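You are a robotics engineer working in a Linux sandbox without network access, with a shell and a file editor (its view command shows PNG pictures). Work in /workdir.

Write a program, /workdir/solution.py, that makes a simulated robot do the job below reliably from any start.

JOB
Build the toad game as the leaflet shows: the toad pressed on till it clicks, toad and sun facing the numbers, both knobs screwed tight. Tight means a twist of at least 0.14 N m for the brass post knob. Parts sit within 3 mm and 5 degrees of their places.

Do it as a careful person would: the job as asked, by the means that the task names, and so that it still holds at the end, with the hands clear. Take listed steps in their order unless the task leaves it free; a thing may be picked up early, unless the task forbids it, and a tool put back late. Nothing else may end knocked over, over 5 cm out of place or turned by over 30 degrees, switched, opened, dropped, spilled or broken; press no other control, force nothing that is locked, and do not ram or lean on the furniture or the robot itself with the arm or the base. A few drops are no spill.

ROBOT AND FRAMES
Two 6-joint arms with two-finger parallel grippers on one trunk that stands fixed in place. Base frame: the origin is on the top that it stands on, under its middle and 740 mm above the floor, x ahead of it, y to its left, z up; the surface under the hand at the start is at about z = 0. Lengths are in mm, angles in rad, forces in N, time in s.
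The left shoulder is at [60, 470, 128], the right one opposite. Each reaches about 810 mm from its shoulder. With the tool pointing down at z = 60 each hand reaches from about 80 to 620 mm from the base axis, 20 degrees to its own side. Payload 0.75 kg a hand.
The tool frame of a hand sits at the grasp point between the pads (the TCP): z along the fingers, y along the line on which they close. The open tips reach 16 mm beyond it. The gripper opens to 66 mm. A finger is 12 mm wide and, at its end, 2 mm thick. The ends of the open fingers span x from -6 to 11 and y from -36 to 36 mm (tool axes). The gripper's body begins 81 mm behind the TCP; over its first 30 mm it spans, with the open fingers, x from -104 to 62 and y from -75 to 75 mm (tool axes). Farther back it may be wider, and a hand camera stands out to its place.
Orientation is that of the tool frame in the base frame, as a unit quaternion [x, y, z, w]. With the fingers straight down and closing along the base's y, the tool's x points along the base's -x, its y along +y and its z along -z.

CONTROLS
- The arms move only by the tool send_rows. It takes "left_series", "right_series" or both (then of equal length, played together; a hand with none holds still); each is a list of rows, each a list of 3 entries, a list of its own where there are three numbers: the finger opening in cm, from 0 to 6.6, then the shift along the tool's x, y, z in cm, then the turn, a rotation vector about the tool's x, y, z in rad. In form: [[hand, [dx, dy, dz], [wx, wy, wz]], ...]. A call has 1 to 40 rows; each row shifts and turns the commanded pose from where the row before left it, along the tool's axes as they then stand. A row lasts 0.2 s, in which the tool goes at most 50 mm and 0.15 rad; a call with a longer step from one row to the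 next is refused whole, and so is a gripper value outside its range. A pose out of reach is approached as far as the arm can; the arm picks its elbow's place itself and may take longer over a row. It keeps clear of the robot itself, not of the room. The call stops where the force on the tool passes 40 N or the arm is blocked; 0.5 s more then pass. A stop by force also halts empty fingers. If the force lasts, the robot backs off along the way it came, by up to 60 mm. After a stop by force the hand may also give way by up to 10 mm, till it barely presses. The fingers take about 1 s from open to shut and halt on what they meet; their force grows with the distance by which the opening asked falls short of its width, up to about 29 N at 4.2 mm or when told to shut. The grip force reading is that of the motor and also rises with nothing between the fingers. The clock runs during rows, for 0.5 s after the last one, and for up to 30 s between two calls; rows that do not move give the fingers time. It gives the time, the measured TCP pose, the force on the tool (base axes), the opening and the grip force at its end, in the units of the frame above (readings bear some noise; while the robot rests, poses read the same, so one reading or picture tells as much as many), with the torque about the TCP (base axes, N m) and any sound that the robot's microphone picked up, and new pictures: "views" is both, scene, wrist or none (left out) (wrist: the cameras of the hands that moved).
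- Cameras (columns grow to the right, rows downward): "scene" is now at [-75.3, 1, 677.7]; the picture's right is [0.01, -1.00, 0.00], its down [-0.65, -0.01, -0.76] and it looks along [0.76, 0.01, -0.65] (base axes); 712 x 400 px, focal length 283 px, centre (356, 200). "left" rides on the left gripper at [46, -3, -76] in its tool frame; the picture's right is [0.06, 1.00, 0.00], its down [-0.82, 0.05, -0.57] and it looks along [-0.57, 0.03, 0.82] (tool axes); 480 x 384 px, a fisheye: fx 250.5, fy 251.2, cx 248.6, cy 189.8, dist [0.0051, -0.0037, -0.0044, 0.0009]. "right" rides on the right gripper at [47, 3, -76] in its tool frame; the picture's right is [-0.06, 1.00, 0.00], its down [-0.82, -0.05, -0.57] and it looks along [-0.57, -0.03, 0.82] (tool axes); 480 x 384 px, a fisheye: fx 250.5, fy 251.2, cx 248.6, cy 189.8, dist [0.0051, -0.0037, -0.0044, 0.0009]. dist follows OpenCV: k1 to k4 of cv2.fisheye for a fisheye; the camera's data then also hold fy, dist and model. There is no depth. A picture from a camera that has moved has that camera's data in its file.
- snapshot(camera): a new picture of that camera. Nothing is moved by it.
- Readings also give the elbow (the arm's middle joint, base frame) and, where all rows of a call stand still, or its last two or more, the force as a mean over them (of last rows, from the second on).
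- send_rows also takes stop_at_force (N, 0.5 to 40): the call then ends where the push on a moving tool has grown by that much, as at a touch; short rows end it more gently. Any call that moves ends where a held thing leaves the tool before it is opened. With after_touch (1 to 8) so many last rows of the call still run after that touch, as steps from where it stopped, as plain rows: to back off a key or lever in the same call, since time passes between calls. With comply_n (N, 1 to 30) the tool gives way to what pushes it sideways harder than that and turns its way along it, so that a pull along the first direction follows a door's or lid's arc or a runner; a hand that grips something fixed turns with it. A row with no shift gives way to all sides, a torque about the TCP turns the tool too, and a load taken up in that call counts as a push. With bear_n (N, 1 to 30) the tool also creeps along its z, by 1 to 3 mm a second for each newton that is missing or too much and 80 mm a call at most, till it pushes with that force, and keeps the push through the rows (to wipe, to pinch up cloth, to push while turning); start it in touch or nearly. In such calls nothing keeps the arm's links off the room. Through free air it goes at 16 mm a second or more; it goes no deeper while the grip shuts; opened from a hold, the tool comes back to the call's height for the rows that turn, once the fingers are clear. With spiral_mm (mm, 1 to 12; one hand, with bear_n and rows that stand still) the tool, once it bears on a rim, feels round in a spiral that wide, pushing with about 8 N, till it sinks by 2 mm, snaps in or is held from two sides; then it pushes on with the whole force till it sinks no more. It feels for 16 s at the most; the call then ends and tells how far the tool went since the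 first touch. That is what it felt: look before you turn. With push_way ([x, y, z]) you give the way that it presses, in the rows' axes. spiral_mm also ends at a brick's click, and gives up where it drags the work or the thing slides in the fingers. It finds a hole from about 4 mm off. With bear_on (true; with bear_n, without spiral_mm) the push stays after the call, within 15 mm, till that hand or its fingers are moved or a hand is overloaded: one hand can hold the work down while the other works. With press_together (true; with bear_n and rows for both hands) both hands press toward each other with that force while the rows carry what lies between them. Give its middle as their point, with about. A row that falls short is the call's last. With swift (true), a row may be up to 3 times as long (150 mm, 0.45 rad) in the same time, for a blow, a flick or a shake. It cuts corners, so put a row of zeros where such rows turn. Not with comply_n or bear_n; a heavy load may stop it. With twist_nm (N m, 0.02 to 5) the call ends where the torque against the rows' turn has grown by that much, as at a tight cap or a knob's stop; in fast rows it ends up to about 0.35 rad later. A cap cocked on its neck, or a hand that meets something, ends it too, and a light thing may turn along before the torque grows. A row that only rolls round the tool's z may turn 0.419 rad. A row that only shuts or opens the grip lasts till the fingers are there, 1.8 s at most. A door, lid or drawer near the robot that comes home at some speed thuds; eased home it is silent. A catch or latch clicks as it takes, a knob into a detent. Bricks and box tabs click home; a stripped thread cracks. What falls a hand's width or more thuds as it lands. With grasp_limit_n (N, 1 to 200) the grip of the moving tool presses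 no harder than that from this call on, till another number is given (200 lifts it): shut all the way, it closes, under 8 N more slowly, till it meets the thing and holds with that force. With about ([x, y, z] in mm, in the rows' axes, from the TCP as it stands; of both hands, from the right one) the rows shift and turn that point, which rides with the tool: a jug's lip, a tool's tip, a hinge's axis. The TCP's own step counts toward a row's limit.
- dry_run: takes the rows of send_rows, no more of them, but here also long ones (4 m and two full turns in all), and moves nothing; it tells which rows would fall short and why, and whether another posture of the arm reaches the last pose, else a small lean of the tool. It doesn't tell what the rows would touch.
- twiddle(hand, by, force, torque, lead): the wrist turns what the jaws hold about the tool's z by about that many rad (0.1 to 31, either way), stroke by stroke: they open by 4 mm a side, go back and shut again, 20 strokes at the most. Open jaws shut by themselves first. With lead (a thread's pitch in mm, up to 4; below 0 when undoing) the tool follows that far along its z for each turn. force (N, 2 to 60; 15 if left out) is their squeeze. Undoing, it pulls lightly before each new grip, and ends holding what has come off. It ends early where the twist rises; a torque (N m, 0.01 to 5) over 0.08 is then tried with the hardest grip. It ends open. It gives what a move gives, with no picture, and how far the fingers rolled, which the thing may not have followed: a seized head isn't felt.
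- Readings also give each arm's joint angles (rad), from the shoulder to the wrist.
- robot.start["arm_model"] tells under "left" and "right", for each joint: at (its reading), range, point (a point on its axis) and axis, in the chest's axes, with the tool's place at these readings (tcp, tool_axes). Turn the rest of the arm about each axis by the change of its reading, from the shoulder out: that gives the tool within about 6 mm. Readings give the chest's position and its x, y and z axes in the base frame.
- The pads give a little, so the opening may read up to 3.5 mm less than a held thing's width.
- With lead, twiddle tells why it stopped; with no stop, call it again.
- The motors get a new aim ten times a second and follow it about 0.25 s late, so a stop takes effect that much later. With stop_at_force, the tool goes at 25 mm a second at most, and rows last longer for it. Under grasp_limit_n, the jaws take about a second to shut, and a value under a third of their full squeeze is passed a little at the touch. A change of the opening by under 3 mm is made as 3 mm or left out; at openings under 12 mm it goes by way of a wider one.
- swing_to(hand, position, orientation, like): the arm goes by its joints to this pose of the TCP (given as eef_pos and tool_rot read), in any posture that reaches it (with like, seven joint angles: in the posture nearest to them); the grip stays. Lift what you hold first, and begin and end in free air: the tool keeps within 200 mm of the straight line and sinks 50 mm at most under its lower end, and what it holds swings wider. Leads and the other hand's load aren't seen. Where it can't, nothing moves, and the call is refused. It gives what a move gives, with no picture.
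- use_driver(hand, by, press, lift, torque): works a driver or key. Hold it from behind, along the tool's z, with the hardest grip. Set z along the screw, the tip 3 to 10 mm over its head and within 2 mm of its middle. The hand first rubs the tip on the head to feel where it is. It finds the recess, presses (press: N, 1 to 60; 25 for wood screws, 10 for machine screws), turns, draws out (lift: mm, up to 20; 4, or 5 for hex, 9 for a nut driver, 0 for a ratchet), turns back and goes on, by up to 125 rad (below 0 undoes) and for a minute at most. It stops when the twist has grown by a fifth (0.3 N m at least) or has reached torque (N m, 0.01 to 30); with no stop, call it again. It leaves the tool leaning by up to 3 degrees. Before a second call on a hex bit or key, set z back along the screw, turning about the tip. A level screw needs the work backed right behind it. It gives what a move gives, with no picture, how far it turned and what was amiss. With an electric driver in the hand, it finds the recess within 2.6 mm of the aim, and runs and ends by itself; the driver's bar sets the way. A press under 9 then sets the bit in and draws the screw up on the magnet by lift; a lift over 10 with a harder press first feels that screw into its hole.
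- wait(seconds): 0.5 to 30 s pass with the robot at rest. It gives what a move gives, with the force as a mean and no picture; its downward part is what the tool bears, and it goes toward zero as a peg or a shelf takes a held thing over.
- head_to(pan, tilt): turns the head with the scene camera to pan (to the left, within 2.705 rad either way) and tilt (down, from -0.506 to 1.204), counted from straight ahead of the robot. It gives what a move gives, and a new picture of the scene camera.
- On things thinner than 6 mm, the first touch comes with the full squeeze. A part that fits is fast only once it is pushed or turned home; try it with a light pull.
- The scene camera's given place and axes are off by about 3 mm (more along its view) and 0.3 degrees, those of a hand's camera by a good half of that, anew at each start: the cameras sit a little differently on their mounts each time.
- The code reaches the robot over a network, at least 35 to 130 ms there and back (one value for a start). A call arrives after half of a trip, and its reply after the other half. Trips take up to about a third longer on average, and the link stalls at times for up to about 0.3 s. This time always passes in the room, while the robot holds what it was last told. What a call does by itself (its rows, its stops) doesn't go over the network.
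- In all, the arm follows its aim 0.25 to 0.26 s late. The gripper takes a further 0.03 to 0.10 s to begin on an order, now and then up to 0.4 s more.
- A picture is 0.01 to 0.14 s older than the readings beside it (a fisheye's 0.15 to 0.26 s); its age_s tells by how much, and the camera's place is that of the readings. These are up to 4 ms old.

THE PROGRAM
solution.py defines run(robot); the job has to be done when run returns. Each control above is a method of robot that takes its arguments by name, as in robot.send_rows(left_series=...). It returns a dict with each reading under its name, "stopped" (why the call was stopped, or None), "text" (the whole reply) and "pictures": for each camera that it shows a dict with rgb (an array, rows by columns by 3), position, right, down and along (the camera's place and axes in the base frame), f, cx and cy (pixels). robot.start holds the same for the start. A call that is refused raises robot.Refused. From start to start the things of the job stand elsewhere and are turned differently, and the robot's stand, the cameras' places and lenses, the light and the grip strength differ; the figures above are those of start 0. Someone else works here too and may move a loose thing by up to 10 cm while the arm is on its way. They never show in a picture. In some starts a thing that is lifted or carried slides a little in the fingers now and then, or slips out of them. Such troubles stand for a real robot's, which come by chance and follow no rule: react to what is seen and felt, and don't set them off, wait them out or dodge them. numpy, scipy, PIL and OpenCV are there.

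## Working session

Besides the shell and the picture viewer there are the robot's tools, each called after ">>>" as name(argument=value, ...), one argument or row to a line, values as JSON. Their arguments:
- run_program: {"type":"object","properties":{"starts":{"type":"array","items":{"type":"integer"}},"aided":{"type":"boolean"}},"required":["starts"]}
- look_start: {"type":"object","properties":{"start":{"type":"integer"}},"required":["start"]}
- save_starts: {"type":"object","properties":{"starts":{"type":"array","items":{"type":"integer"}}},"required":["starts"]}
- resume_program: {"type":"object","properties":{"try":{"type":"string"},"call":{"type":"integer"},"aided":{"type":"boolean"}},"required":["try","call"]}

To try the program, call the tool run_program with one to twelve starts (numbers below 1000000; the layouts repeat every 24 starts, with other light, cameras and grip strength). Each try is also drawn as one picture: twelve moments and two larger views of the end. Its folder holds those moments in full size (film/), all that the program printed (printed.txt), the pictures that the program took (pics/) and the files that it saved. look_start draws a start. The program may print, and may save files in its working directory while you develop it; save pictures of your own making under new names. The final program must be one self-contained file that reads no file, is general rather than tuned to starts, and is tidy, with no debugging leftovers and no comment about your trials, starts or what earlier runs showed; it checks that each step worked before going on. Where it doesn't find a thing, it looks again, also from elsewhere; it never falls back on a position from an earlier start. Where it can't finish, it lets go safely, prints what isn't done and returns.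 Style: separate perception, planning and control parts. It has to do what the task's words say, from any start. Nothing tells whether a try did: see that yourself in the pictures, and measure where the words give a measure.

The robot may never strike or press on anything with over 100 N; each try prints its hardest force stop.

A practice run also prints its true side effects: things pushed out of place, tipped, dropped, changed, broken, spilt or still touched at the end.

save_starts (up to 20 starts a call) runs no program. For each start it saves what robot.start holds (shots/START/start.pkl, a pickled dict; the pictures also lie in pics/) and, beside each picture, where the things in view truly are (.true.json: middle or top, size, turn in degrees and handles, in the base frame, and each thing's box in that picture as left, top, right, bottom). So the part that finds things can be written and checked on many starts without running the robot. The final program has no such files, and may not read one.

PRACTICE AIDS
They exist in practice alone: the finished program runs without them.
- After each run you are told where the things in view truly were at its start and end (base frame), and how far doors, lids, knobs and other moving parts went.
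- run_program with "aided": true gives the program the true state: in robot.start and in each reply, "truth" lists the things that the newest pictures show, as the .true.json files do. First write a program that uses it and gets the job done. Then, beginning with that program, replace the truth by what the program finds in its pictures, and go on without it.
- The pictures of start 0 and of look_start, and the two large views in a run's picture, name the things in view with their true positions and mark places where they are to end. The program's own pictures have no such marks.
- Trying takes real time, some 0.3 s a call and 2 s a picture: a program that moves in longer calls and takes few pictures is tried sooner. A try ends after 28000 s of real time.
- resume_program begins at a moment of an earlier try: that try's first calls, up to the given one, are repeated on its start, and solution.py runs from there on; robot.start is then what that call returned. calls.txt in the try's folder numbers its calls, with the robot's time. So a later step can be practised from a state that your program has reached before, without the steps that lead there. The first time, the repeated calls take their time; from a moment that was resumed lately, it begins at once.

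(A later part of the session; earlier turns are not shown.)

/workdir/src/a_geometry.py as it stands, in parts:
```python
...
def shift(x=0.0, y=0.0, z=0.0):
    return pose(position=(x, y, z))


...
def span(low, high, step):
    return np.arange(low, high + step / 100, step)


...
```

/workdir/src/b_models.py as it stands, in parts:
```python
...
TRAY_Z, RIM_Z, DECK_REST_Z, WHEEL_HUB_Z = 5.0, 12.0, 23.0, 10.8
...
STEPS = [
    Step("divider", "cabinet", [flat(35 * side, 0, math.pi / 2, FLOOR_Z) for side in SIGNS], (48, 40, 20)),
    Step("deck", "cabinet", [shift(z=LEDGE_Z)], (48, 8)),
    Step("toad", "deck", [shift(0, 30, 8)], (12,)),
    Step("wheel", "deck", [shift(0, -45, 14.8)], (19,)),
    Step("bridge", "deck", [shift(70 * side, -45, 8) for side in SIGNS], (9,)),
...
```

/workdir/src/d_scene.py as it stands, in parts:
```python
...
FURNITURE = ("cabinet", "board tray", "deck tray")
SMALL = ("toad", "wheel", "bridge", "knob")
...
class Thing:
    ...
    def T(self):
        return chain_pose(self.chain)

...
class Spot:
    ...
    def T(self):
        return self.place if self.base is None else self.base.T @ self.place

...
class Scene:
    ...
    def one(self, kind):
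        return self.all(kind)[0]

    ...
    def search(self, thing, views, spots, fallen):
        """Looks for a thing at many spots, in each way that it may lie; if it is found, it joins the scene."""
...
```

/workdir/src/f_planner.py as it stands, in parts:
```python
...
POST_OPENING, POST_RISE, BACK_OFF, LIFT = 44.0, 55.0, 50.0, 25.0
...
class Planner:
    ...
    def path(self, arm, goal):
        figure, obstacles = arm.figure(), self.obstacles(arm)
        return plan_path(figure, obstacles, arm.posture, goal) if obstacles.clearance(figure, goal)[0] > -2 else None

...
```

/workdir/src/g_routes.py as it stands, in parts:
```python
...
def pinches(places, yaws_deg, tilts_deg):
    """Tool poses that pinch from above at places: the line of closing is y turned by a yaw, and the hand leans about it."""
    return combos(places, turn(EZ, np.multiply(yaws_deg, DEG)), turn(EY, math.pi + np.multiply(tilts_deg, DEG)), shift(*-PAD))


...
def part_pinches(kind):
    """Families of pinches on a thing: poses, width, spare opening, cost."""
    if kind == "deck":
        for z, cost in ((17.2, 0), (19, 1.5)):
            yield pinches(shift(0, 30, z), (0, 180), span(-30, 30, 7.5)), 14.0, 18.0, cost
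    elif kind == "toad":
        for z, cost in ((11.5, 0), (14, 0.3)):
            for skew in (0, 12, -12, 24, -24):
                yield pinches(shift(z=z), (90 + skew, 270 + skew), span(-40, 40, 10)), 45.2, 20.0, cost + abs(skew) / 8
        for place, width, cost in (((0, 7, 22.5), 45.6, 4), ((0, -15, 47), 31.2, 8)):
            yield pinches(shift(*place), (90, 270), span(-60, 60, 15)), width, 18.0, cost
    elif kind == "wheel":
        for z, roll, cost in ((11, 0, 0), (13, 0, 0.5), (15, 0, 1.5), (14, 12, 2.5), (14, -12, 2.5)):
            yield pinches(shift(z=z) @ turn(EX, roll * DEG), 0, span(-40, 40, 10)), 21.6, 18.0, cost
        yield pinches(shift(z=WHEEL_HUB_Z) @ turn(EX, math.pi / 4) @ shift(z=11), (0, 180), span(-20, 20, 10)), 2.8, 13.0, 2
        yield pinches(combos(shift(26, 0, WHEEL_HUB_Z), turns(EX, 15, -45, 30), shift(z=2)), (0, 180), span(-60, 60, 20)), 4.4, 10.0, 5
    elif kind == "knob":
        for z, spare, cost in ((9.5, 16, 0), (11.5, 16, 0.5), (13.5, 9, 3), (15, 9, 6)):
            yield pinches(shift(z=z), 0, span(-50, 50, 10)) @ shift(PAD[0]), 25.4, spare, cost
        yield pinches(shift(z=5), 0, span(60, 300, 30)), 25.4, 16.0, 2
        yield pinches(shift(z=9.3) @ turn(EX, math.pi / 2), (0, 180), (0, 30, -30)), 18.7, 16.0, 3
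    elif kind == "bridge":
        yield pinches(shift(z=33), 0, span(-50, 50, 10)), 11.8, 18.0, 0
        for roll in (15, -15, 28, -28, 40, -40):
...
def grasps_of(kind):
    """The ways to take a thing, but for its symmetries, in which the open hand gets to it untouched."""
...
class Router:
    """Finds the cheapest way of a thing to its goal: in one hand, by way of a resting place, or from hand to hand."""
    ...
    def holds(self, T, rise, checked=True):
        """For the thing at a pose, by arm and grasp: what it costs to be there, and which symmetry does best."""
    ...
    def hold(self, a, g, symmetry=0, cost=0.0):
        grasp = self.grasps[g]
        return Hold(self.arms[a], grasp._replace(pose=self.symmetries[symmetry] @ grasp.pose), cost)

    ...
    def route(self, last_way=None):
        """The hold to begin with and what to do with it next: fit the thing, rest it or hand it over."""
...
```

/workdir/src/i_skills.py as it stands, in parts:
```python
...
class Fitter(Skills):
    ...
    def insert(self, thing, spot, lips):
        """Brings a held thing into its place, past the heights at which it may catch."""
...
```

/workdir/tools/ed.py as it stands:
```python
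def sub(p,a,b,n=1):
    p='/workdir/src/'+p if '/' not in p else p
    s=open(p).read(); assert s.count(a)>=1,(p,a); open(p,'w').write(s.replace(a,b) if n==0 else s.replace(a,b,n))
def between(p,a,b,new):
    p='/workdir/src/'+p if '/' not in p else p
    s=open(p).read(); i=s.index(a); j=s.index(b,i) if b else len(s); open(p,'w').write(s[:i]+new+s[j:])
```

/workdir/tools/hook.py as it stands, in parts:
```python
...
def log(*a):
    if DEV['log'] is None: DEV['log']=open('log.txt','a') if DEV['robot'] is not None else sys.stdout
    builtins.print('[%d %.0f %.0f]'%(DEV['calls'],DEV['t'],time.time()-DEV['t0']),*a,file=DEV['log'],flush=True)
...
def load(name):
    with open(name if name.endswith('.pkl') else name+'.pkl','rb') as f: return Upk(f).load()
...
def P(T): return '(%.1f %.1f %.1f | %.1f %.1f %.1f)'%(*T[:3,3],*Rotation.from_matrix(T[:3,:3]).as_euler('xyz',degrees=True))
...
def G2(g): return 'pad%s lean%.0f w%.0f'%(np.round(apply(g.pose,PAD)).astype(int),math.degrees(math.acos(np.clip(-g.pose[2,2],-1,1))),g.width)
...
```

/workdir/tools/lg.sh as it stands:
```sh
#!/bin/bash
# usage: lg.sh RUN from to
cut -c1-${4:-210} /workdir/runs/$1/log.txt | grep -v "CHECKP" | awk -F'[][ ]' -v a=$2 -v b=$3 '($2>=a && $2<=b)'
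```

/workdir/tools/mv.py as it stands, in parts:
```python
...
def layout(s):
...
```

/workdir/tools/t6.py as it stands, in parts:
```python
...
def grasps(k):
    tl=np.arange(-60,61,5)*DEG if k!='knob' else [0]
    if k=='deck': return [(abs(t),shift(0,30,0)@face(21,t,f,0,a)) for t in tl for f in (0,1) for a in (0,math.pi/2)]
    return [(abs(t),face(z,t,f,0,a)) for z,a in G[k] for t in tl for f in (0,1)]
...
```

```bash
cd /workdir; cat tools/dev.py; cat tools/build.py; cat tools/mv.py; cat /tmp/z.py
```

```text
import sys,pickle,time
from kin import *
np.set_printoptions(suppress=True,precision=2,linewidth=200)
def pose(r,h): return np.array(r[h+'_eef_pos']),Rot.from_quat(r[h+'_tool_rot']).as_matrix()
def rv(R): return Rot.from_matrix(R).as_rotvec()
def mat(v): return Rot.from_rotvec(v).as_matrix()
class Dev:
    def __init__(s,robot):
        s.r=robot; s.last=robot.start; s.log=[]; s.grip={'left':6.6,'right':6.6}
        s.cmd={h:pose(robot.start,h) for h in SH}
    def note(s,r):
        if 't' in r: s.last=r
        return r
    def swing(s,h,p,R):
        q=ik(h,np.array(p,float),R)
        if q is None: print('no ik',h,np.round(p)); return None
        try: r=s.r.swing_to(hand=h,position=list(map(float,p)),orientation=Rot.from_matrix(R).as_quat().tolist(),like=np.insert(q,2,0).tolist())
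        except s.r.Refused as e: print('refused',e); return None
        s.cmd[h]=(np.array(p,float),R)
        return s.note(r)
    def snap(s,c,tag=''):
        r=s.r.snapshot(camera=c); pic=r['pictures'][c]
        s.log.append(dict(cam=c,tag=tag,pic=pic,truth=r.get('truth'),state={k:v for k,v in s.last.items() if k not in('pictures','text','truth')}))
        return pic
    def rows(s,h,rows,**k):
        return s.note(s.r.send_rows(**{h+'_series':rows},**k))
    def save(s): pickle.dump(s.log,open('log.pkl','wb'))
    def view(s,h,cam,tg,tag='',zmin=130,pitch=-0.15,rolls=(0,20,-20,45,-45,70,-70,90,-90,120,-120,150,-150,180),tz=-0.2):
        for roll in np.radians(rolls):
            p,R=look_pose(h,np.array(cam,float),tg,roll,pitch)
            q=ik(h,p,R,0.08)
            if q is not None and p[2]>zmin and R[2,2]<tz:
                if s.swing(h,p,R): return s.snap(h,tag)
                return None
        print('none',h,cam)
    def goto(s,h,p,R,step=20.,astep=0.1,grip=None,**k):
        p0,R0=s.cmd[h]; p=np.array(p,float)
        if grip is not None: s.grip[h]=grip
        w=rv(R0.T@R); n=int(max(1,np.ceil(np.linalg.norm(p-p0)/step),np.ceil(np.linalg.norm(w)/astep)))
        rows=[[s.grip[h],((R0@mat(w*i/n)).T@(p-p0)/n/10).tolist(),(w/n).tolist()] for i in range(n)]
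        for i in range(0,n,40): r=s.rows(h,rows[i:i+40],**k)
        s.cmd[h]=(p,R)
        return r
    def hand(s,h,g,n=1,**k):
        s.grip[h]=g
        return s.rows(h,[[g,[0,0,0],[0,0,0]]]*n,**k)
    def show(s,tag,h):
        r=s.last; p,R=pose(r,h); print(tag,h,p,'err',p-s.cmd[h][0],np.degrees(rv(R@s.cmd[h][1].T)),'F',r[h+'_force'],'w',r[h+'_grip_width'],r[h+'_grip_force'],r['t'],r['stopped'])
import sys,glob
src='\n\n'.join(open(f).read().strip('\n')+'\n' for f in sorted(glob.glob('/workdir/src/*.py')))
if len(sys.argv)>1:
    src+='\n\n'+open('/workdir/tools/hook.py').read()+'\n\n'+open('/workdir/tools/%s.py'%sys.argv[1]).read()
open('/workdir/solution.py','w').write(src); compile(src,'solution.py','exec'); print(src.count('\n'),'lines')
import glob
for _f in sorted(glob.glob('/workdir/src/*.py'))+['/workdir/tools/hook.py']: exec(compile(open(_f).read(),_f,'exec'))
def tool_of(st,h): return pose(Rotation.from_quat(st[h+'_tool_rot']).as_matrix(),st[h+'_eef_pos'])
def onplane(pic,T,px,axis,val):
    r=pic.rays(px)@T[:3,:3].T; t=(val-T[axis,3])/r[...,axis]; return T[:3,3]+t[...,None]*r
def gridded(pic,s=2,roi=None,gamma=0.5,step=20):
    x0,y0,w,h=roi or (0,0,pic.width,pic.height)
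    im=(255*(pic.rgb[y0:y0+h,x0:x0+w,::-1]/255.)**gamma).astype(np.uint8); im=cv2.resize(im,None,fx=s,fy=s,interpolation=cv2.INTER_CUBIC)
    for x in range(-(-x0//step)*step,x0+w,step):
        cv2.putText(im,str(x),(int((x-x0+.5)*s)-10,10),0,0.33,(0,255,255),1)
        for y in range(-(-y0//step)*step,y0+h,step): cv2.circle(im,(int((x-x0+.5)*s),int((y-y0+.5)*s)),1,(0,0,255),-1)
    for y in range(-(-y0//step)*step,y0+h,step): cv2.putText(im,str(y),(0,int((y-y0+.5)*s)+4),0,0.33,(0,255,255),1)
    return im
def rectify(v,T,a,b,axes='xz',at=0.0,s=4,gamma=.7,step=10):
    A,B=np.meshgrid(np.arange(a[0],a[1],1/s),np.arange(b[1],b[0],-1/s)); Q=np.full(A.shape+(3,),float(at)); Q[...,'xyz'.index(axes[0])]=A; Q[...,'xyz'.index(axes[1])]=B
    im=cv2.remap(v.picture.rgb[:,:,::-1].copy(),v.pixels(apply(T,Q)).astype(np.float32),None,cv2.INTER_CUBIC); im=(255*(im/255.)**gamma).astype(np.uint8)
    for x in range(int(np.ceil(a[0]/step))*step,a[1],step):
        for y in range(int(np.ceil(b[0]/step))*step,b[1],step): cv2.circle(im,(int((x-a[0])*s),int((b[1]-y)*s)),2 if x%(5*step)==0 and y%(5*step)==0 else 1,(255,0,0) if x==0 or y==0 else (0,255,0),-1)
    return im
def zoom(v,thing,size=110,s=3,gamma=.75,lines=True,items=None):
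    u=v.pixels(thing.middle if hasattr(thing,'middle') else thing)
    return draw(v,s,gamma,(u[0]-size/2,u[1]-size/2,size,size),(items or [thing]) if lines else [])
def truth_poses(things):
    out=[]
    for t in things:
        k=KN.get(t['name']) or ('board tray' if t['centre'][1]>0 else 'deck tray'); sh=SHAPES[k]; c=t['centre']
        T=flat(c[0],c[1],t['yaw']*DEG,t['foot_top_z'][0])@shift(-sh.centre[0],-sh.centre[1])
        out.append((k,T,t['tilt']))
    return out
def layout(s):
    th={}
    for n in (s%24,s%24+24):
      for f in glob.glob(f'/workdir/shots/{n}/pics/000_*.true.json'):
        for t in json.load(open(f))['things']:
            if not any(k[0]==t['name'] and norm(np.subtract(k[1],t['centre']))<4 for k in th): th[(t['name'],tuple(t['centre']))]=t
    out=truth_poses(th.values()); ks=[o[0] for o in out]; get=lambda k:[o[1] for o in out if o[0]==k][0]
    if 'board tray' not in ks: out.append(('board tray',get('sun board')@shift(0,-122,-5),0))
    if 'deck tray' not in ks: out.append(('deck tray',get('deck')@shift(0,-50,-23),0))
    if 'leaflet' not in ks: out.append(('leaflet',flat(200,0,90*DEG),0))
    return out
class Fake:
    Refused=Exception
    def __init__(s,n): s.start=pickle.load(open(f'/workdir/shots/{n}/start.pkl','rb'))
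    def snapshot(s,camera): return s.start
def bundle(pairs,free,build,Pm,names,spreads,sd=2.0):
    from scipy.spatial import cKDTree
    col={l:6*k for k,l in enumerate(free)}; n=6*len(free); N=n+len(names); P0=dict(Pm)
    stiff=np.concatenate([np.r_[np.broadcast_to(mm,3),np.broadcast_to(dg,3)*DEG] for mm,dg in free.values()])**-2.0
    for sp in spreads:
        sh=build(Pm); Dp=[]
        for k in names:
            Q=dict(Pm); Q[k]+=0.01; s2=build(Q); d,j=cKDTree(s2.point).query(sh.point); dd=(s2.point[j]-sh.point)/0.01; dd[d>0.05]=0; Dp.append(dd)
        Dp=np.array(Dp); H=np.diag(np.r_[stiff,np.full(len(names),sd**-2)]); g=np.r_[stiff*np.concatenate([step_between(l.T,l.home) for l in free]),[(P0[k]-Pm[k])/sd**2 for k in names]]; ee=[]
        for v,it,tag in pairs:
            if tag: it.shape=sh
        for v,it,tag in pairs:
            m=EdgeMatch(v,it)
            if not len(m.points): continue
            m.seek(math.ceil(2.5*sp)); miss,share,local=m.residuals(sp); cam=v.T
            pull=np.einsum('ni,nij->nj',m.normal,v.picture.slopes(local))@cam[:3,:3].T
            Jm=np.zeros((len(miss),N)); link_slopes(it.chain,1,apply(cam,local),pull,col,Jm); link_slopes(v.chain,-1,apply(cam,local),pull,col,Jm)
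            if tag: Jm[:,n:]=np.einsum('knj,nj->nk',Dp[:,m.index],pull@it.T[:3,:3]); ee.append(support([m]))
            W=Jm.T*(share*m.extent/(10*sp**2)); H+=W@Jm; g+=W@miss
        C=np.linalg.inv(H); st=C@g
        for l,k in col.items(): l.T=l.T@step_pose(st[k:k+6])
        for k,d in zip(names,st[n:]): Pm[k]+=float(d)
    sh=build(Pm)
    for v,it,tag in pairs:
        if tag: it.shape=sh
    print('support %.2f'%np.mean(ee),' '.join('%s=%.2f(%.2f)'%(k,Pm[k],s) for k,s in zip(names,np.sqrt(np.diag(C)[n:]))))
exec(open('/workdir/tools/mv.py').read())
run=sys.argv[1]; kind=sys.argv[2]; size=int(sys.argv[3]); s=int(sys.argv[4]); ims=[];lab=[]
for n in sys.argv[5:]:
    v=load('/workdir/runs/%s/v%03d'%(run,int(n)))
    th=[i for i in v.items if isinstance(i,Thing) and i.kind==kind]; th=[t for t in th if t.held] or th
    th=min(th,key=lambda t:norm(t.middle-v.T[:3,3]))
    its=[i for i in v.items if isinstance(i,Thing) and i.kind!='leaflet']
    ims+=[zoom(v,th,size,s,lines=False),zoom(v,th,size,s,items=its)]; lab+=[n,'%.0f mm'%norm(th.middle-v.T[:3,3])]
montage(ims,4,labels=lab)
```

```bash
cd /workdir; cat tools/hook.py; cp -r src /tmp/src_bak10; for r in 161 162 167 170 173 180; do echo "== $r"; grep -h "Trouble\|Stopped\|built\|Not done" runs/052_start$r/printed.txt | head -20; tail -1 runs/052_start$r/calls.txt | cut -c1-80; done
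```

```text
# ---- development hooks
import builtins,pickle,time,sys,io,os,glob,json,traceback
np.set_printoptions(suppress=True,precision=2,linewidth=200)
G=globals(); DEV=dict(robot=None,calls=0,t=0.0,t0=time.time(),n=0,truth={},log=None)
def log(*a):
    if DEV['log'] is None: DEV['log']=open('log.txt','a') if DEV['robot'] is not None else sys.stdout
    builtins.print('[%d %.0f %.0f]'%(DEV['calls'],DEV['t'],time.time()-DEV['t0']),*a,file=DEV['log'],flush=True)
class Pk(pickle.Pickler):
    def persistent_id(s,o):
        if isinstance(o,type) and G.get(o.__name__) is o and o.__module__==Scene.__module__: return ('g',o.__name__)
        if isinstance(o,Shape):
            for k,v in SHAPES.items():
                if v is o: return ('s',k)
            if o is UPPER_ARM_SHAPE: return ('g','UPPER_ARM_SHAPE')
            if o is FOREARM_SHAPE: return ('g','FOREARM_SHAPE')
            if len(o.solids)==9: return ('h',int(round(2*np.abs(o.solids[0].corners[:,1]).min())))
        if isinstance(o,Proxy): return ('r',)
class Upk(pickle.Unpickler):
    def persistent_load(s,p):
        return G[p[1]] if p[0]=='g' else SHAPES[p[1]] if p[0]=='s' else hand_shape(p[1]) if p[0]=='h' else DEV['robot']
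def _pic_get(s): d=dict(s.__dict__); d['_maps']={}; d.pop('tone'); return d
def _pic_set(s,d): s.__dict__.update(d); s.tone=cv2.GaussianBlur(np.sqrt(s.rgb.astype(np.float32)/255+0.02),(0,0),0.6)
Picture.__getstate__=_pic_get; Picture.__setstate__=_pic_set
def _view_get(s): d=dict(s.__dict__); d['blind']=(np.packbits(s.blind>0),s.blind.shape); return d
def _view_set(s,d): s.__dict__.update(d); s.blind=np.unpackbits(d['blind'][0])[:np.prod(d['blind'][1])].reshape(d['blind'][1])
View.__getstate__=_view_get; View.__setstate__=_view_set
def _arm_get(s): d=dict(s.__dict__); d['_blinds']={}; return d
Arm.__getstate__=_arm_get
def dump(name,o):
    with open(name+'.pkl','wb') as f: Pk(f).dump(o)
def load(name):
    with open(name if name.endswith('.pkl') else name+'.pkl','rb') as f: return Upk(f).load()
KN={'toad game cabinet':'cabinet','cream sun board':'sun board','red side board':'side board','pale divider':'divider','green deck':'deck','yellow paddle wheel':'wheel','chrome bridge':'bridge','brass toad':'toad','brass post knob':'knob','toad game leaflet':'leaflet'}
class Proxy:
    def __init__(s,r): s._r=r; s.start=r.start; s.Refused=r.Refused; DEV['robot']=s; s.last=r.start
    def __getattr__(s,name):
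        f=getattr(s._r,name)
        def call(**k):
            DEV['calls']+=1
            try: r=f(**k)
            except s.Refused as e: log('REFUSED',name,str(e)[:200]); raise
            s.last=r
            if name=='swing_to' and r['t']-DEV['t']>1.6: log('slow swing %.1f'%(r['t']-DEV['t']))
            if 't' in r: DEV['t']=r['t']
            if r.get('truth'): DEV['truth']=r['truth']
            if r.get('stopped') or name in('twiddle',) or any(w in r.get('text','').lower() for w in('heard',)): log('REPLY',name,r.get('stopped'),'|',[l for l in r['text'].split('\n') if not l.startswith(('left_','right_','chest','head','t:'))])
            return r
        return call
def draw(view,s=2,gamma=0.75,roi=None,items=None,col=(0,255,255),blind=False):
    im=(255*(view.picture.rgb[:,:,::-1]/255.)**gamma).astype(np.uint8)
    if blind: im[view.blind>0,2]+=40
    im=cv2.resize(im,None,fx=s,fy=s,interpolation=cv2.INTER_CUBIC)
    for it in items if items is not None else [i for i in view.items if isinstance(i,Thing)]:
        idx,_=view.edges(it); u=np.round((view.pixels(apply(it.T,it.shape.point[idx]))+0.5)*s-0.5).astype(int)
        u=u[(u[:,0]>=0)&(u[:,1]>=0)&(u[:,0]<im.shape[1]-1)&(u[:,1]<im.shape[0]-1)]
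        for dx in range(1+(s>3)):
            for dy in range(1+(s>3)): im[u[:,1]+dy,u[:,0]+dx]=col
    if roi is not None:
        x,y,w,h=[int(v) for v in roi]; o=np.zeros((h*s,w*s,3),np.uint8); x=max(x,0);y=max(y,0); c=im[y*s:(y+h)*s,x*s:(x+w)*s]; o[:c.shape[0],:c.shape[1]]=c; im=o
    return im
def montage(ims,cols,f='/workdir/view/a.png',labels=None):
    h=max(i.shape[0] for i in ims); w=max(i.shape[1] for i in ims); rows=(len(ims)+cols-1)//cols
    M=np.zeros((rows*h,cols*w,3),np.uint8)
    for k,i in enumerate(ims):
        M[k//cols*h:k//cols*h+i.shape[0],k%cols*w:k%cols*w+i.shape[1]]=i
        if labels: cv2.putText(M,str(labels[k]),(k%cols*w+4,k//cols*h+14),cv2.FONT_HERSHEY_SIMPLEX,0.5,(0,255,0),1)
    cv2.imwrite(f,M)
def P(T): return '(%.1f %.1f %.1f | %.1f %.1f %.1f)'%(*T[:3,3],*Rotation.from_matrix(T[:3,:3]).as_euler('xyz',degrees=True))
def S(step): return '(%.2f %.2f %.2f | %.2f %.2f %.2f)'%(*step[:3],*(step[3:]/DEG))
def wrap_method(cls,name,after=None,before=None):
    f=cls.__dict__[name]; static=isinstance(f,staticmethod); f=f.__func__ if static else f
    def g(*a,**k):
        if before: before(*a,**k)
        r=f(*a,**k)
        if after: after(r,*a,**k)
        return r
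    setattr(cls,name,staticmethod(g) if static else g)
def true_of(thing):
    c=[t for t in DEV['truth'].get('things',[]) if KN.get(t['name'],'tray') in thing.kind] if isinstance(DEV['truth'],dict) else [t for t in DEV['truth'] if KN.get(t['name'],'tray') in thing.kind]
    return min(c,key=lambda t:norm(np.subtract(t['centre'],thing.middle))) if c else None
def resume(robot,path):
    robot=Proxy(robot); J=load('/workdir/runs/'+path); DEV['calls']=int(path.split('/c')[-1]); DEV['t']=robot.start['t']
    if not isinstance(J,Job):
        J.station.__dict__.setdefault('sounds',''); J=Job(J.station,J.planner); J.parts=J.scene.all(*[s.kind for s in STEPS]); J.site=J.scene.one('cabinet').T
    DEV['J']=J
    for t in J.scene.things+J.parts: t.__dict__.setdefault('failed_grasps',[])
    J.planner.__dict__.setdefault('random',np.random.default_rng(0))
    for a in J.station.arms:
        if 'bias' not in a.__dict__: a.__dict__.pop('lags',0); a.bias=np.zeros(6)
        a.__dict__.setdefault('tare',np.eye(4)); a.note(robot.start)
    return J
def fresh(robot):
    st=Station(Proxy(robot),Scene()); DEV['J']=Job(st,Planner(st.scene,st.arms)); return DEV['J']
def truth():
    t=DEV['truth']; return t.get('things',[]) if isinstance(t,dict) else t
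def TR(*kinds):
    for th in DEV['J'].scene.all(*kinds):
        t=true_of(th)
        if t: log('  true',th.kind,t['centre'],t['yaw'],t['tilt'],t['foot_top_z'],'believed',P(th.T),np.round(th.middle))
def mark(J): dump('c%d'%DEV['calls'],J); log('CHECKPOINT')
PICS=[]
def shot(v,label='',thing=None,size=None):
    im=draw(v,2,items=[i for i in v.items if isinstance(i,Thing) and i.kind!='leaflet']); cv2.putText(im,'%d %s'%(DEV['calls'],label),(4,16),0,0.55,(0,255,0),1); cv2.imwrite('v%03d.png'%DEV['calls'],im)
DEPTH={'divider':48,'deck':48,'toad':12,'wheel':10,'bridge':9,'sun board':40,'side board':40,'knob':12.5}

def MS(spot,th):
    d=spot.misses(th); return 'x %.1f..%.1f y %.1f..%.1f z %.1f..%.1f'%tuple(np.c_[d.min(0),d.max(0)].ravel())
def G2(g): return 'pad%s lean%.0f w%.0f'%(np.round(apply(g.pose,PAD)).astype(int),math.degrees(math.acos(np.clip(-g.pose[2,2],-1,1))),g.width)
CUR={}
def verbose():
    G['print']=lambda *a:(log('PRINT',*a),sys.stdout.write('[%d] '%DEV['calls']+' '.join(map(str,a))+'\n'))
    wrap_method(Router,'route',lambda r,s,*a:log('ROUTE',s.thing.kind,r.hold.arm.side,r.way,'%.1f'%r.cost,G2(r.hold.grasp),P(r.target),r.taker and G2(r.taker.grasp)))
    wrap_method(Fitter,'insert',before=lambda s,th,spot,lips:CUR.update(spot=spot),after=lambda r,s,th,spot,lips:log('INSERTED',th.kind,MS(spot,th)))
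    wrap_method(Fitter,'watch',before=lambda s,th,*a:CUR.update(pre=MS(CUR['spot'],th)),after=lambda r,s,th,*a:log('watch',CUR['pre'],'|',MS(CUR['spot'],th),np.round(s.scene.evidence(r[-2:],th),2)))
    wrap_method(Fitter,'observe',lambda r,s,th,spot,*a,**k:log('observed',len(r),MS(spot,th),S(step_between(shift(*PAD),th.carrier.link.T)),spot.base and np.round(s.scene.evidence(r,spot.base),2)))
    wrap_method(Fitter,'lower',lambda r,s,th,T,*a,**k:log('lowered',S(step_between(T,th.carrier.arm.T)),th.carrier.arm.force))
    wrap_method(Fitter,'check_sight',lambda r,s,th,views:(log('sight',th.kind,r,np.round(s.scene.evidence(views,th),2),P(th.T),MS(CUR['spot'],th) if CUR.get('seat') else ''),r or TR(th.kind)))
    wrap_method(Fitter,'check_seat',before=lambda *a:CUR.update(seat=1),after=lambda r,s,th,spot:(CUR.update(seat=0),TR(th.kind,'cabinet')))
    wrap_method(Scene,'find_in_hand',before=lambda s,th,v:CUR.update(ih=th.in_hand),after=lambda r,s,th,v:log('in hand',S(step_between(CUR['ih'],th.in_hand))))
    wrap_method(Scene,'search',lambda r,s,th,views,*a:log('search',th.kind,r,P(th.T),np.round(s.evidence(views,th),2)))
    wrap_method(Scene,'find_near',lambda r,s,th,view:log('find_near',th.kind,r,P(th.T),np.round(s.evidence([view],th),2)))
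    wrap_method(Planner,'next_pull',lambda r,s,goal:log('pull',len(r[0]),P(r[0][-1]),'goal',P(goal),'crowd %.0f'%s.crowding(r[0]).max(),[P(g) for g in r[1]]))
    wrap_method(Scout,'check_table',lambda r,s:log('table',[(t.kind,np.round(s.scene.evidence([VIEWS[-1][1]],t)[0],2).item()) for t in s.scene.all(*FURNITURE,'leaflet')]))
    wrap_method(Fastener,'stroke',lambda r,s,arm,k,spot,gently:(log('stroke',r,'%.1f'%spot.misses(k)[0,2],gently),TR('knob')))
    wrap_method(Fastener,'tighten',lambda r,s,arm:log('tighten',r,'%.2f'%arm.twist))
    wrap_method(Station,'settle',lambda r,s,arm,T,*a,**k:r>1.5*k.get('tolerance',.5) and log('settle miss',arm.side,'%.1f'%r,np.round(arm.T[:3,3]-T[:3,3],1),arm.force,'q',np.round(arm.posture,2),'dq',np.round(1e3*(arm.posture-arm.posture_for(T))),'bias',np.round(1e3*arm.bias)))
    wrap_method(Job,'survey',lambda r,s:TR(*SHAPES))
    wrap_method(Job,'persist',before=lambda s,action,*a:(log('=====',action.__name__,a and a[0].kind),action.__name__!='survey' and mark(s)))
    wrap_method(Station,'set_fingers',lambda r,s,arms,o:log('fingers',o,[a.opening for a in arms]) if o==0 else 0)
    def keep(r,s,*a): VIEWS.append((DEV['calls'],r)); flush(3)
    wrap_method(Station,'look',keep)
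VIEWS=[]
def flush(n=0):
    while len(VIEWS)>n:
        c,v=VIEWS.pop(0); dump('v%03d'%c,v); cv2.imwrite('v%03d.png'%c,LAST.pop(id(v)) if id(v) in LAST else v.picture.rgb[:,:,::-1])
LAST={}
def _rf(r,s,views,*a,**k):
    for c,v in VIEWS:
        if any(v is w for w in views):
            im=draw(v,2,items=[i for i in v.items if isinstance(i,Thing) and i.kind!='leaflet']); cv2.putText(im,str(c),(4,16),0,0.55,(0,255,0),1); LAST[id(v)]=im
wrap_method(Scene,'refine',_rf)
def guarded(f):
    def run(robot):
        try: f(robot)
        except Exception: log(traceback.format_exc()[-900:]); print('CRASH'); mark(DEV['J'])
        finally: flush()
    return run
def finish(J,skip=False):
    try:
        if not skip: J.build()
        else:
            for step in STEPS:
                if J.open_places[step.kind] and (step.kind!='toad' or not any(k.middle[1]>100 for k in J.scene.all('knob'))): J.take_step(step)
                while J.open_places[step.kind]: J.persist(J.build_in,step)
    except Trouble as e: print('Stopped',e)
    J.persist(J.clear_hands); print('open',{k:len(v) for k,v in J.open_places.items() if v},'calls',DEV['calls'],'t %.0f'%DEV['t'],'real %.0f'%(time.time()-DEV['t0']))
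def pin_all(sc):
    for st in STEPS[:7]:
        for t in sc.all(st.kind):
            if t.carrier is not None and getattr(t.carrier,'kind','')==st.base:
                b=sc.one(st.base); t.pin(Spot(b,b.T@min(st.places,key=lambda p:norm(p[:3,3]-t.link.T[:3,3]))))
== 161
[531] Trouble: the wheel is not where it was.
[651] Trouble: the bridge is not where it was.
1228 1901.2 s send_rows
== 162
[471] Trouble: the toad is not where it was.
[480] Trouble: there is no way to bring the toad to its place.
[481] Trouble: there is no way to bring the toad to its place.
[482] Trouble: there is no way to bring the toad to its place.
[482] Stopped there were too many troubles with one step
484 712.0 s send_rows
== 167
[593] Trouble: the bridge is not where it was.
[792] Trouble: the sun board does not sit in its place.
1341 1954.6 s send_rows
== 170
[514] Trouble: the wheel is not where it was.
[526] Trouble: the wheel is not where it was.
[544] Trouble: the wheel is not where it was.
1283 1943.1 s send_rows
== 173
[394] Trouble: the toad sits askew in the hand.
[895] Trouble: the sun board does not sit in its place.
1400 1809.7 s send_rows
== 180
[1067] Trouble: the knob is not where it was.
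[1322] Trouble: the knob does not go in.
[1561] Trouble: the knob does not go in.
[1564] Trouble: there is no way to bring the knob to its place.
[1564] Stopped there were too many troubles with one step
[1571] Trouble: the knob sits askew in the hand.
[1579] Trouble: the knob sits askew in the hand.
[1587] Trouble: the knob sits askew in the hand.
[1596] Trouble: the knob sits askew in the hand.
1596 2096.6 s snapshot
```

```bash
cd /workdir; cat > /tmp/a1.py <<'E'
exec(open('/workdir/tools/mv.py').read())
J=load('/workdir/runs/052_start162/c482'); sc=J.scene
for t in sc.things:
    if t.kind in SMALL+FURNITURE: print(t.kind,P(t.T))
th=sc.one('toad'); st=STEPS[2]
print(len(grasps_of('toad')),len(grasps_of('wheel')))
r=Router(J.planner,th,sc.one('deck').T@st.places[0],st.lips[0]); c=r.holds(th.T,LIFT)[0]+r.takes
for a,g in zip(*np.nonzero(c<np.inf)): print(a,G2(r.grasps[g]),round(c[a,g],1))
t=time.time(); ro=r.route(); print(ro.way,ro.cost,ro.hold.arm.side,G2(ro.hold.grasp),time.time()-t)
E
python3 /tmp/a1.py; python3 tools/mc.py 1 60 toad
```

```text
cabinet (431.6 38.5 -0.0 | 0.0 -0.0 89.3)
deck tray (501.3 -282.3 0.0 | -0.0 0.0 99.5)
board tray (537.8 358.4 0.0 | -0.0 0.0 90.7)
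wheel (590.7 -300.7 5.0 | -0.0 -0.0 9.2)
knob (588.3 -370.1 1.2 | -7.0 -8.7 1.1)
knob (541.3 547.1 -0.0 | -0.0 -0.0 104.7)
bridge (654.7 298.1 5.0 | 0.0 -0.0 -89.4)
bridge (654.1 421.6 5.0 | -0.0 0.0 89.9)
toad (585.6 -259.6 5.0 | 0.0 -0.0 100.8)
216 55
1 pad[  0 -15  47] lean15 w31 9.5
1 pad[  0 -15  47] lean30 w31 8.8
1 pad[  0 -15  47] lean45 w31 9.2
1 pad[  0 -15  47] lean60 w31 9.6
1 pad[  0 -15  47] lean45 w31 9.2
1 pad[  0 -15  47] lean30 w31 8.4
1 pad[  0 -15  47] lean15 w31 8.6
fit 15.639136749831973 right pad[  0 -15  47] lean45 w31 0.1035916805267334
   toad 1 (646.9 -182.6 0.0 | 0.0 0.0 86.0) [(6.8, 'deck tray'), (70.7, 'wheel')] 
   toad 6 (617.3 -72.1 0.0 | 0.0 0.0 75.0) [(13.7, 'deck tray'), (54.8, 'cabinet')] 
   toad 9 (726.8 -164.0 0.0 | 0.0 0.0 82.3) [(6.4, 'deck tray'), (42.7, 'wheel')] 
   toad 15 (583.0 -68.7 0.0 | 0.0 0.0 90.4) [(20.4, 'cabinet'), (23.8, 'deck tray')] 
   toad 12 (630.0 -137.7 0.0 | 0.0 0.0 89.7) [(7.1, 'deck tray'), (67.2, 'wheel')] 
toad {'n': 60, 'inf': np.int64(5), '>10': np.int64(4)}
```

```bash
cd /workdir; cat > /tmp/e.py <<'E'
import sys; sys.path.insert(0,'/workdir/tools')
from ed import *
sub('g_routes.py','''                yield pinches(shift(z=z), (90 + skew, 270 + skew), span(-40, 40, 10)), 45.2, 20.0, cost + abs(skew) / 8
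''','''                yield pinches(shift(z=z), (90 + skew, 270 + skew), span(-40, 40, 10)), 45.2, 20.0, cost + abs(skew) / 8
        for skew in (0, 20, -20, 40, -40, 55, -55):
            yield pinches(shift(z=12.5), (90 + skew, 270 + skew), span(-60, 60, 15)), 45.2, 20.0, 2.5 + abs(skew) / 12
''')
sub('g_routes.py','shift(26, 0, WHEEL_HUB_Z)','shift(28.5, 0, WHEEL_HUB_Z)')
E
python3 /tmp/e.py; python3 /tmp/a1.py | tail -22;  python3 tools/mc.py 1 100 toad wheel
```

```text
1 pad[ 0  0 12] lean15 w45 8.5
1 pad[ 0  0 12] lean30 w45 9.2
1 pad[ 0  0 12] lean45 w45 9.8
1 pad[ 0  0 12] lean30 w45 8.9
1 pad[ 0  0 12] lean15 w45 8.6
1 pad[ 0  0 12] lean0 w45 10.3
1 pad[ 0  0 12] lean0 w45 10.3
1 pad[ 0  0 12] lean15 w45 8.9
1 pad[ 0  0 12] lean30 w45 9.1
1 pad[ 0  0 12] lean45 w45 10.1
1 pad[ 0  0 12] lean45 w45 9.4
1 pad[ 0  0 12] lean30 w45 9.1
1 pad[ 0  0 12] lean15 w45 8.9
1 pad[ 0  0 12] lean0 w45 11.3
1 pad[  0 -15  47] lean15 w31 9.5
1 pad[  0 -15  47] lean30 w31 8.8
1 pad[  0 -15  47] lean45 w31 9.2
1 pad[  0 -15  47] lean60 w31 9.6
1 pad[  0 -15  47] lean45 w31 9.2
1 pad[  0 -15  47] lean30 w31 8.4
1 pad[  0 -15  47] lean15 w31 8.6
fit 12.274837754591491 right pad[ 0  0 12] lean30 w45 0.17571020126342773
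   toad 6 (617.3 -72.1 0.0 | 0.0 0.0 75.0) [(13.7, 'deck tray'), (54.8, 'cabinet')] 
   toad 9 (726.8 -164.0 0.0 | 0.0 0.0 82.3) [(6.4, 'deck tray'), (42.7, 'wheel')] 
   toad 15 (583.0 -68.7 0.0 | 0.0 0.0 90.4) [(20.4, 'cabinet'), (23.8, 'deck tray')] 
   toad 7 (608.0 -113.2 0.0 | 0.0 0.0 91.0) [(15.2, 'deck tray'), (45.5, 'cabinet')] 
   toad 5 (604.1 -65.7 0.0 | 0.0 0.0 96.7) [(18.9, 'deck tray'), (41.6, 'cabinet')] 
toad {'n': 100, 'inf': np.int64(5), '>10': np.int64(6)}
wheel {'n': 94, 'inf': np.int64(0), '>10': np.int64(1)}
```

```bash
cd /workdir; cat > /tmp/a2.py <<'E'
import glob,re
for f in sorted(glob.glob('/workdir/runs/*/log.txt')):
    L=open(f).read().split('\n')
    for i,l in enumerate(L):
        if re.search(r'sight \w+ False',l) and i+1<len(L) and 'true' in L[i+1]:
            print(f.split('/')[-2],L[i+1][:190])
E
python3 /tmp/a2.py | cut -c1-220; cat > /tmp/a3.py <<'E'
exec(open('/workdir/tools/mv.py').read())
for s in range(24):
    print(s,[(k,*np.round(T[:3,3]).astype(int).tolist()) for k,T,t in layout(s) if k in('toad','wheel','knob')])
E
python3 /tmp/a3.py
```

```text
039_start106 [564 814 1200]   true bridge [681.0, 349.0, 22.0] -37.0 6 [0.0, 43.0] believed (687.5 364.2 0.4 | -0.3 4.8 -33.4) [689. 363.  19.]
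039_start106 [671 957 1446]   true bridge [465.0, 126.0, 84.0] 92.0 0 [66.0, 103.0] believed (468.8 129.6 66.2 | 0.0 -0.1 -87.7) [469. 130.  84.]
044_start122 [461 768 970]   true toad [568.0, -274.0, 34.0] 93.0 0 [5.0, 62.0] believed (616.3 -257.9 5.0 | -0.0 -0.0 91.2) [ 619. -258.   33.]
050_start153 [551 926 1212]   true wheel [447.0, -1.0, 77.0] -46.0 90 [66.0, 88.0] believed (454.0 7.3 74.1 | -0.7 -0.3 135.8) [454.   7.  85.]
051_start154 [580 856 1172]   true bridge [683.0, 349.0, 22.0] -38.0 6 [0.0, 43.0] believed (687.7 358.1 5.0 | 0.0 0.0 -28.2) [688. 358.  23.]
051_start160 [525 748 1042]   true toad [592.0, -153.0, 34.0] 84.0 0 [5.0, 62.0] believed (621.0 -168.9 5.0 | -0.0 0.0 85.8) [ 624. -169.   33.]
052_start161 [531 849 1196]   true wheel [597.0, -294.0, 16.0] 81.0 0 [5.0, 27.0] believed (594.9 -363.5 5.0 | 0.0 0.0 -99.4) [ 595. -363.   16.]
052_start161 [651 1009 1469]   true bridge [673.0, 312.0, 22.0] 34.0 6 [0.0, 43.0] believed (674.2 324.4 5.0 | 0.0 -0.0 48.5) [674. 324.  23.]
052_start162 [471 674 933]   true toad [585.0, -256.0, 34.0] 100.0 0 [5.0, 62.0] believed (585.1 -186.7 5.0 | 0.0 0.0 101.7) [ 588. -186.   33.]
052_start167 [593 871 1143]   true bridge [635.0, 207.0, 23.0] 87.0 0 [5.0, 42.0] believed (627.2 204.8 1.9 | 5.0 3.0 -93.9) [626. 204.  20.]
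052_start170 [514 825 1131]   true wheel [547.0, -571.0, 11.0] 6.0 0 [0.0, 22.0] believed (533.8 -494.5 0.0 | 0.0 -0.0 179.5) [ 534. -495.   11.]
052_start170 [526 856 1160]   true wheel [547.0, -571.0, 11.0] 6.0 0 [0.0, 22.0] believed (551.0 -572.9 -0.0 | -0.0 0.0 -174.1) [ 551. -573.   11.]
052_start170 [544 894 1203]   true wheel [547.0, -571.0, 11.0] 6.0 0 [0.0, 22.0] believed (550.4 -572.8 -0.0 | 0.0 -0.0 4.9) [ 550. -573.   11.]
052_start180 [1067 1531 2285]   true knob [335.0, 137.0, 115.0] 121.0 0 [106.0, 125.0] believed (332.4 141.6 106.0 | 0.0 0.0 14.1) [332. 142. 115.]
0 [('wheel', 578, -283, 5), ('toad', 579, -202, 5), ('knob', 498, -455, 0), ('knob', 621, -445, 0)]
1 [('wheel', 641, -325, 5), ('toad', 616, -263, 5), ('knob', 590, -445, 5), ('knob', 511, -503, 0)]
2 [('wheel', 531, -499, 0), ('toad', 618, -259, 5), ('knob', 652, -502, 0), ('knob', 612, -354, 5)]
3 [('wheel', 636, -505, 0), ('toad', 616, -263, 5), ('knob', 590, -445, 5), ('knob', 633, -337, 5)]
4 [('wheel', 616, -283, 5), ('toad', 616, -163, 5), ('knob', 590, -345, 5), ('knob', 539, -396, 0)]
5 [('wheel', 582, -292, 5), ('toad', 593, -162, 5), ('knob', 638, -403, 0), ('knob', 498, -403, 0)]
6 [('wheel', 615, -269, 5), ('toad', 615, -156, 5), ('knob', 584, -337, 5), ('knob', 594, -401, 0)]
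7 [('wheel', 632, -341, 5), ('toad', 601, -199, 5), ('knob', 576, -381, 5), ('knob', 516, -442, 0)]
8 [('wheel', 585, -323, 5), ('toad', 566, -263, 5), ('knob', 497, -503, 0)]
9 [('wheel', 639, -240, 5), ('toad', 644, -158, 5), ('knob', 637, -400, 0), ('knob', 465, -403, 0)]
10 [('wheel', 594, -278, 5), ('toad', 595, -154, 5), ('knob', 613, -404, 0), ('knob', 560, -404, 0)]
11 [('wheel', 596, -449, 0), ('toad', 576, -201, 5), ('knob', 505, -447, 0), ('knob', 589, -309, 5)]
12 [('wheel', 579, -264, 5), ('toad', 566, -213, 5), ('knob', 525, -452, 0), ('knob', 561, -340, 5)]
13 [('wheel', 655, -344, 5), ('toad', 635, -261, 5), ('knob', 611, -503, 0), ('knob', 655, -408, 5)]
14 [('wheel', 554, -368, 5), ('toad', 566, -263, 5), ('knob', 468, -504, 0), ('knob', 581, -496, 0)]
15 [('wheel', 540, -397, 0), ('toad', 616, -163, 5), ('knob', 590, -345, 5), ('knob', 608, -293, 5)]
16 [('wheel', 600, -215, 5), ('toad', 618, -159, 5), ('knob', 460, -401, 0), ('knob', 591, -400, 0)]
17 [('wheel', 605, -360, 5), ('toad', 617, -279, 5), ('knob', 567, -422, 5), ('knob', 616, -427, 5)]
18 [('wheel', 587, -299, 5), ('toad', 580, -184, 5), ('knob', 585, -367, 5), ('knob', 643, -365, 5)]
19 [('toad', 595, -261, 5), ('knob', 676, -505, 0), ('knob', 609, -408, 5)]
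20 [('wheel', 565, -295, 5), ('toad', 566, -213, 5), ('knob', 455, -453, 0), ('knob', 584, -390, 5)]
21 [('wheel', 463, -453, 0), ('toad', 566, -213, 5), ('knob', 567, -313, 5), ('knob', 585, -360, 5)]
22 [('wheel', 636, -339, 5), ('toad', 616, -263, 5), ('knob', 519, -500, 0), ('knob', 631, -398, 5)]
23 [('wheel', 615, -345, 5), ('toad', 616, -263, 5), ('knob', 664, -503, 0), ('knob', 585, -430, 5)]
```

```bash
cd /workdir; tools/lg.sh 052_start180 1061 1135 200; python3 /tmp/z.py 052_start180 knob 70 4 1072 1076 1080 1084 1087 1090 1096 1114 1128 1131 2>&1 | tail -3; ls runs/052_start180/v10[6-9]*.pkl | xargs -n1 basename | tr '\n' ' '
```

```text
[1061 1524 2276] ===== build_in knob
[1063 1525 2278] table [('cabinet', 0.94), ('deck tray', 0.94), ('leaflet', 0.77), ('board tray', 0.92)]
[1063 1525 2279] ROUTE knob right fit 2.3 pad[-3 -1 12] lean0 w25 (328.2 -107.6 106.0 | -0.0 -0.0 29.1) None
[1067 1531 2285] sight knob False [0.04 0.  ] (530.4 -446.3 0.8 | -0.3 3.2 -0.4) 
[1067 1531 2285]   true knob [335.0, 137.0, 115.0] 121.0 0 [106.0, 125.0] believed (332.4 141.6 106.0 | 0.0 0.0 14.1) [332. 142. 115.]
[1067 1531 2285]   true knob [469.0, -498.0, 9.0] 17.0 0 [0.0, 19.0] believed (530.4 -446.3 0.8 | -0.3 3.2 -0.4) [ 531. -446.   10.]
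[1067 1531 2285] PRINT Trouble: the knob is not where it was.
[1068 1531 2287] table [('cabinet', 0.93), ('deck tray', 0.94), ('leaflet', 0.75), ('board tray', 0.92)]
[1072 1538 2296] search knob True (474.6 -491.5 17.2 | 176.6 -0.5 -130.0) [0.83 0.89]
[1075 1544 2305] search knob True (474.5 -487.9 16.7 | 172.0 -23.5 -134.5) [0.62 0.9 ]
[1075 1544 2306] ROUTE knob right hand over 41.4 pad[0 0 5] lean150 w25 (394.5 -8.1 201.0 | 97.2 -34.2 -155.1) pad[ 0 -2 13] lean40 w25
[1079 1556 2316] sight knob True [0.67 0.85] (477.6 -488.9 14.9 | 173.8 -24.4 -134.4) 
[1082 1559 2319] sight knob True [0.67 0.86] (478.7 -487.0 9.5 | 174.7 -22.6 -134.3) 
[1087 1564 2325] fingers 0 [24.1]
[1090 1567 2330] in hand (0.00 0.00 0.00 | 0.00 0.00 0.00)
[1090 1567 2330] sight knob True [0.69 0.86] (478.1 -482.5 24.2 | 176.5 -15.6 -135.5) 
[1090 1567 2331] ROUTE knob right hand over 38.4 pad[0 1 4] lean156 w24 (389.2 -7.9 204.7 | 121.2 -9.1 168.7) pad[ 0 -2 13] lean40 w25
[1096 1585 2358] in hand (9.12 1.70 -2.51 | 5.49 -21.69 0.05)
[1096 1585 2358] sight knob True [0.8  0.92] (379.2 -6.9 211.5 | 126.9 4.1 148.8) 
[1099 1590 2365] sight knob True [0.77 0.87] (379.8 -6.7 213.2 | 127.9 4.0 149.3) 
[1103 1595 2371] fingers 0 [25.4]
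[1106 1598 2380] ROUTE knob left rest 16.6 pad[ 0 -3 14] lean40 w25 (420.0 -72.5 66.0 | 0.0 0.0 0.0) None
[1110 1612 2402] in hand (-0.81 -1.02 4.07 | -23.53 -0.09 -0.35)
[1110 1612 2402] sight knob True [0.83 0.99] (417.0 -73.9 93.4 | -10.3 0.3 -0.9) 
[1114 1620 2415] sight knob True [0.86 0.85] (415.6 -71.3 90.6 | -1.0 0.8 -0.9) 
[1114 1620 2415] observed 2 x -3.2..-3.0 y -0.1..0.1 z 24.4..24.4 (-1.99 -0.51 3.79 | -0.99 -22.30 -0.49) [0.92 0.88]
[1120 1626 2428] lowered (5.39 -0.27 -3.76 | 0.09 0.73 0.03) [ 2.1 -1.4  7.5]
[1123 1630 2434] ROUTE knob right fit 3.3 pad[ 0 -3 12] lean0 w25 (328.4 -107.6 106.0 | 0.0 -0.0 28.9) None
[1128 1645 2448] sight knob True [0.69 0.87] (419.2 -72.3 66.0 | 0.1 -0.0 0.2) 
[1131 1648 2451] sight knob True [0.67 0.84] (419.3 -72.7 66.2 | 0.1 -0.0 0.7) 
[1135 1653 2455] settle miss right 1.7 [ 0.5 -0.2  1.6] [-1.1 -0.5 -3.8] q [ 0.84  0.7   0.97  0.    1.47 -0.74] dq [-1. -0. -5.  1.  5. -2.] bias [ 0.  3. -6. -3.  5.  1.]
    with open(name if name.endswith('.pkl') else name+'.pkl','rb') as f: return Upk(f).load()
         ~~~~^^^^^^^^^^^^^^^^^^^^^^^^^^^^^^^^^^^^^^^^^^^^^^^^^^^^^
FileNotFoundError: [Errno 2] No such file or directory: '/workdir/runs/052_start180/v1076.pkl'
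v1063.pkl v1067.pkl v1068.pkl v1072.pkl v1075.pkl v1079.pkl v108.pkl v1082.pkl v1090.pkl v1096.pkl v1099.pkl 
```

```bash
cd /workdir; python3 /tmp/z.py 052_start180 knob 70 4 1072 1075 1079 1082 1090 1096 1114 1128 1131 1343 2>&1 | tail -3
```

```text
(no output)
```

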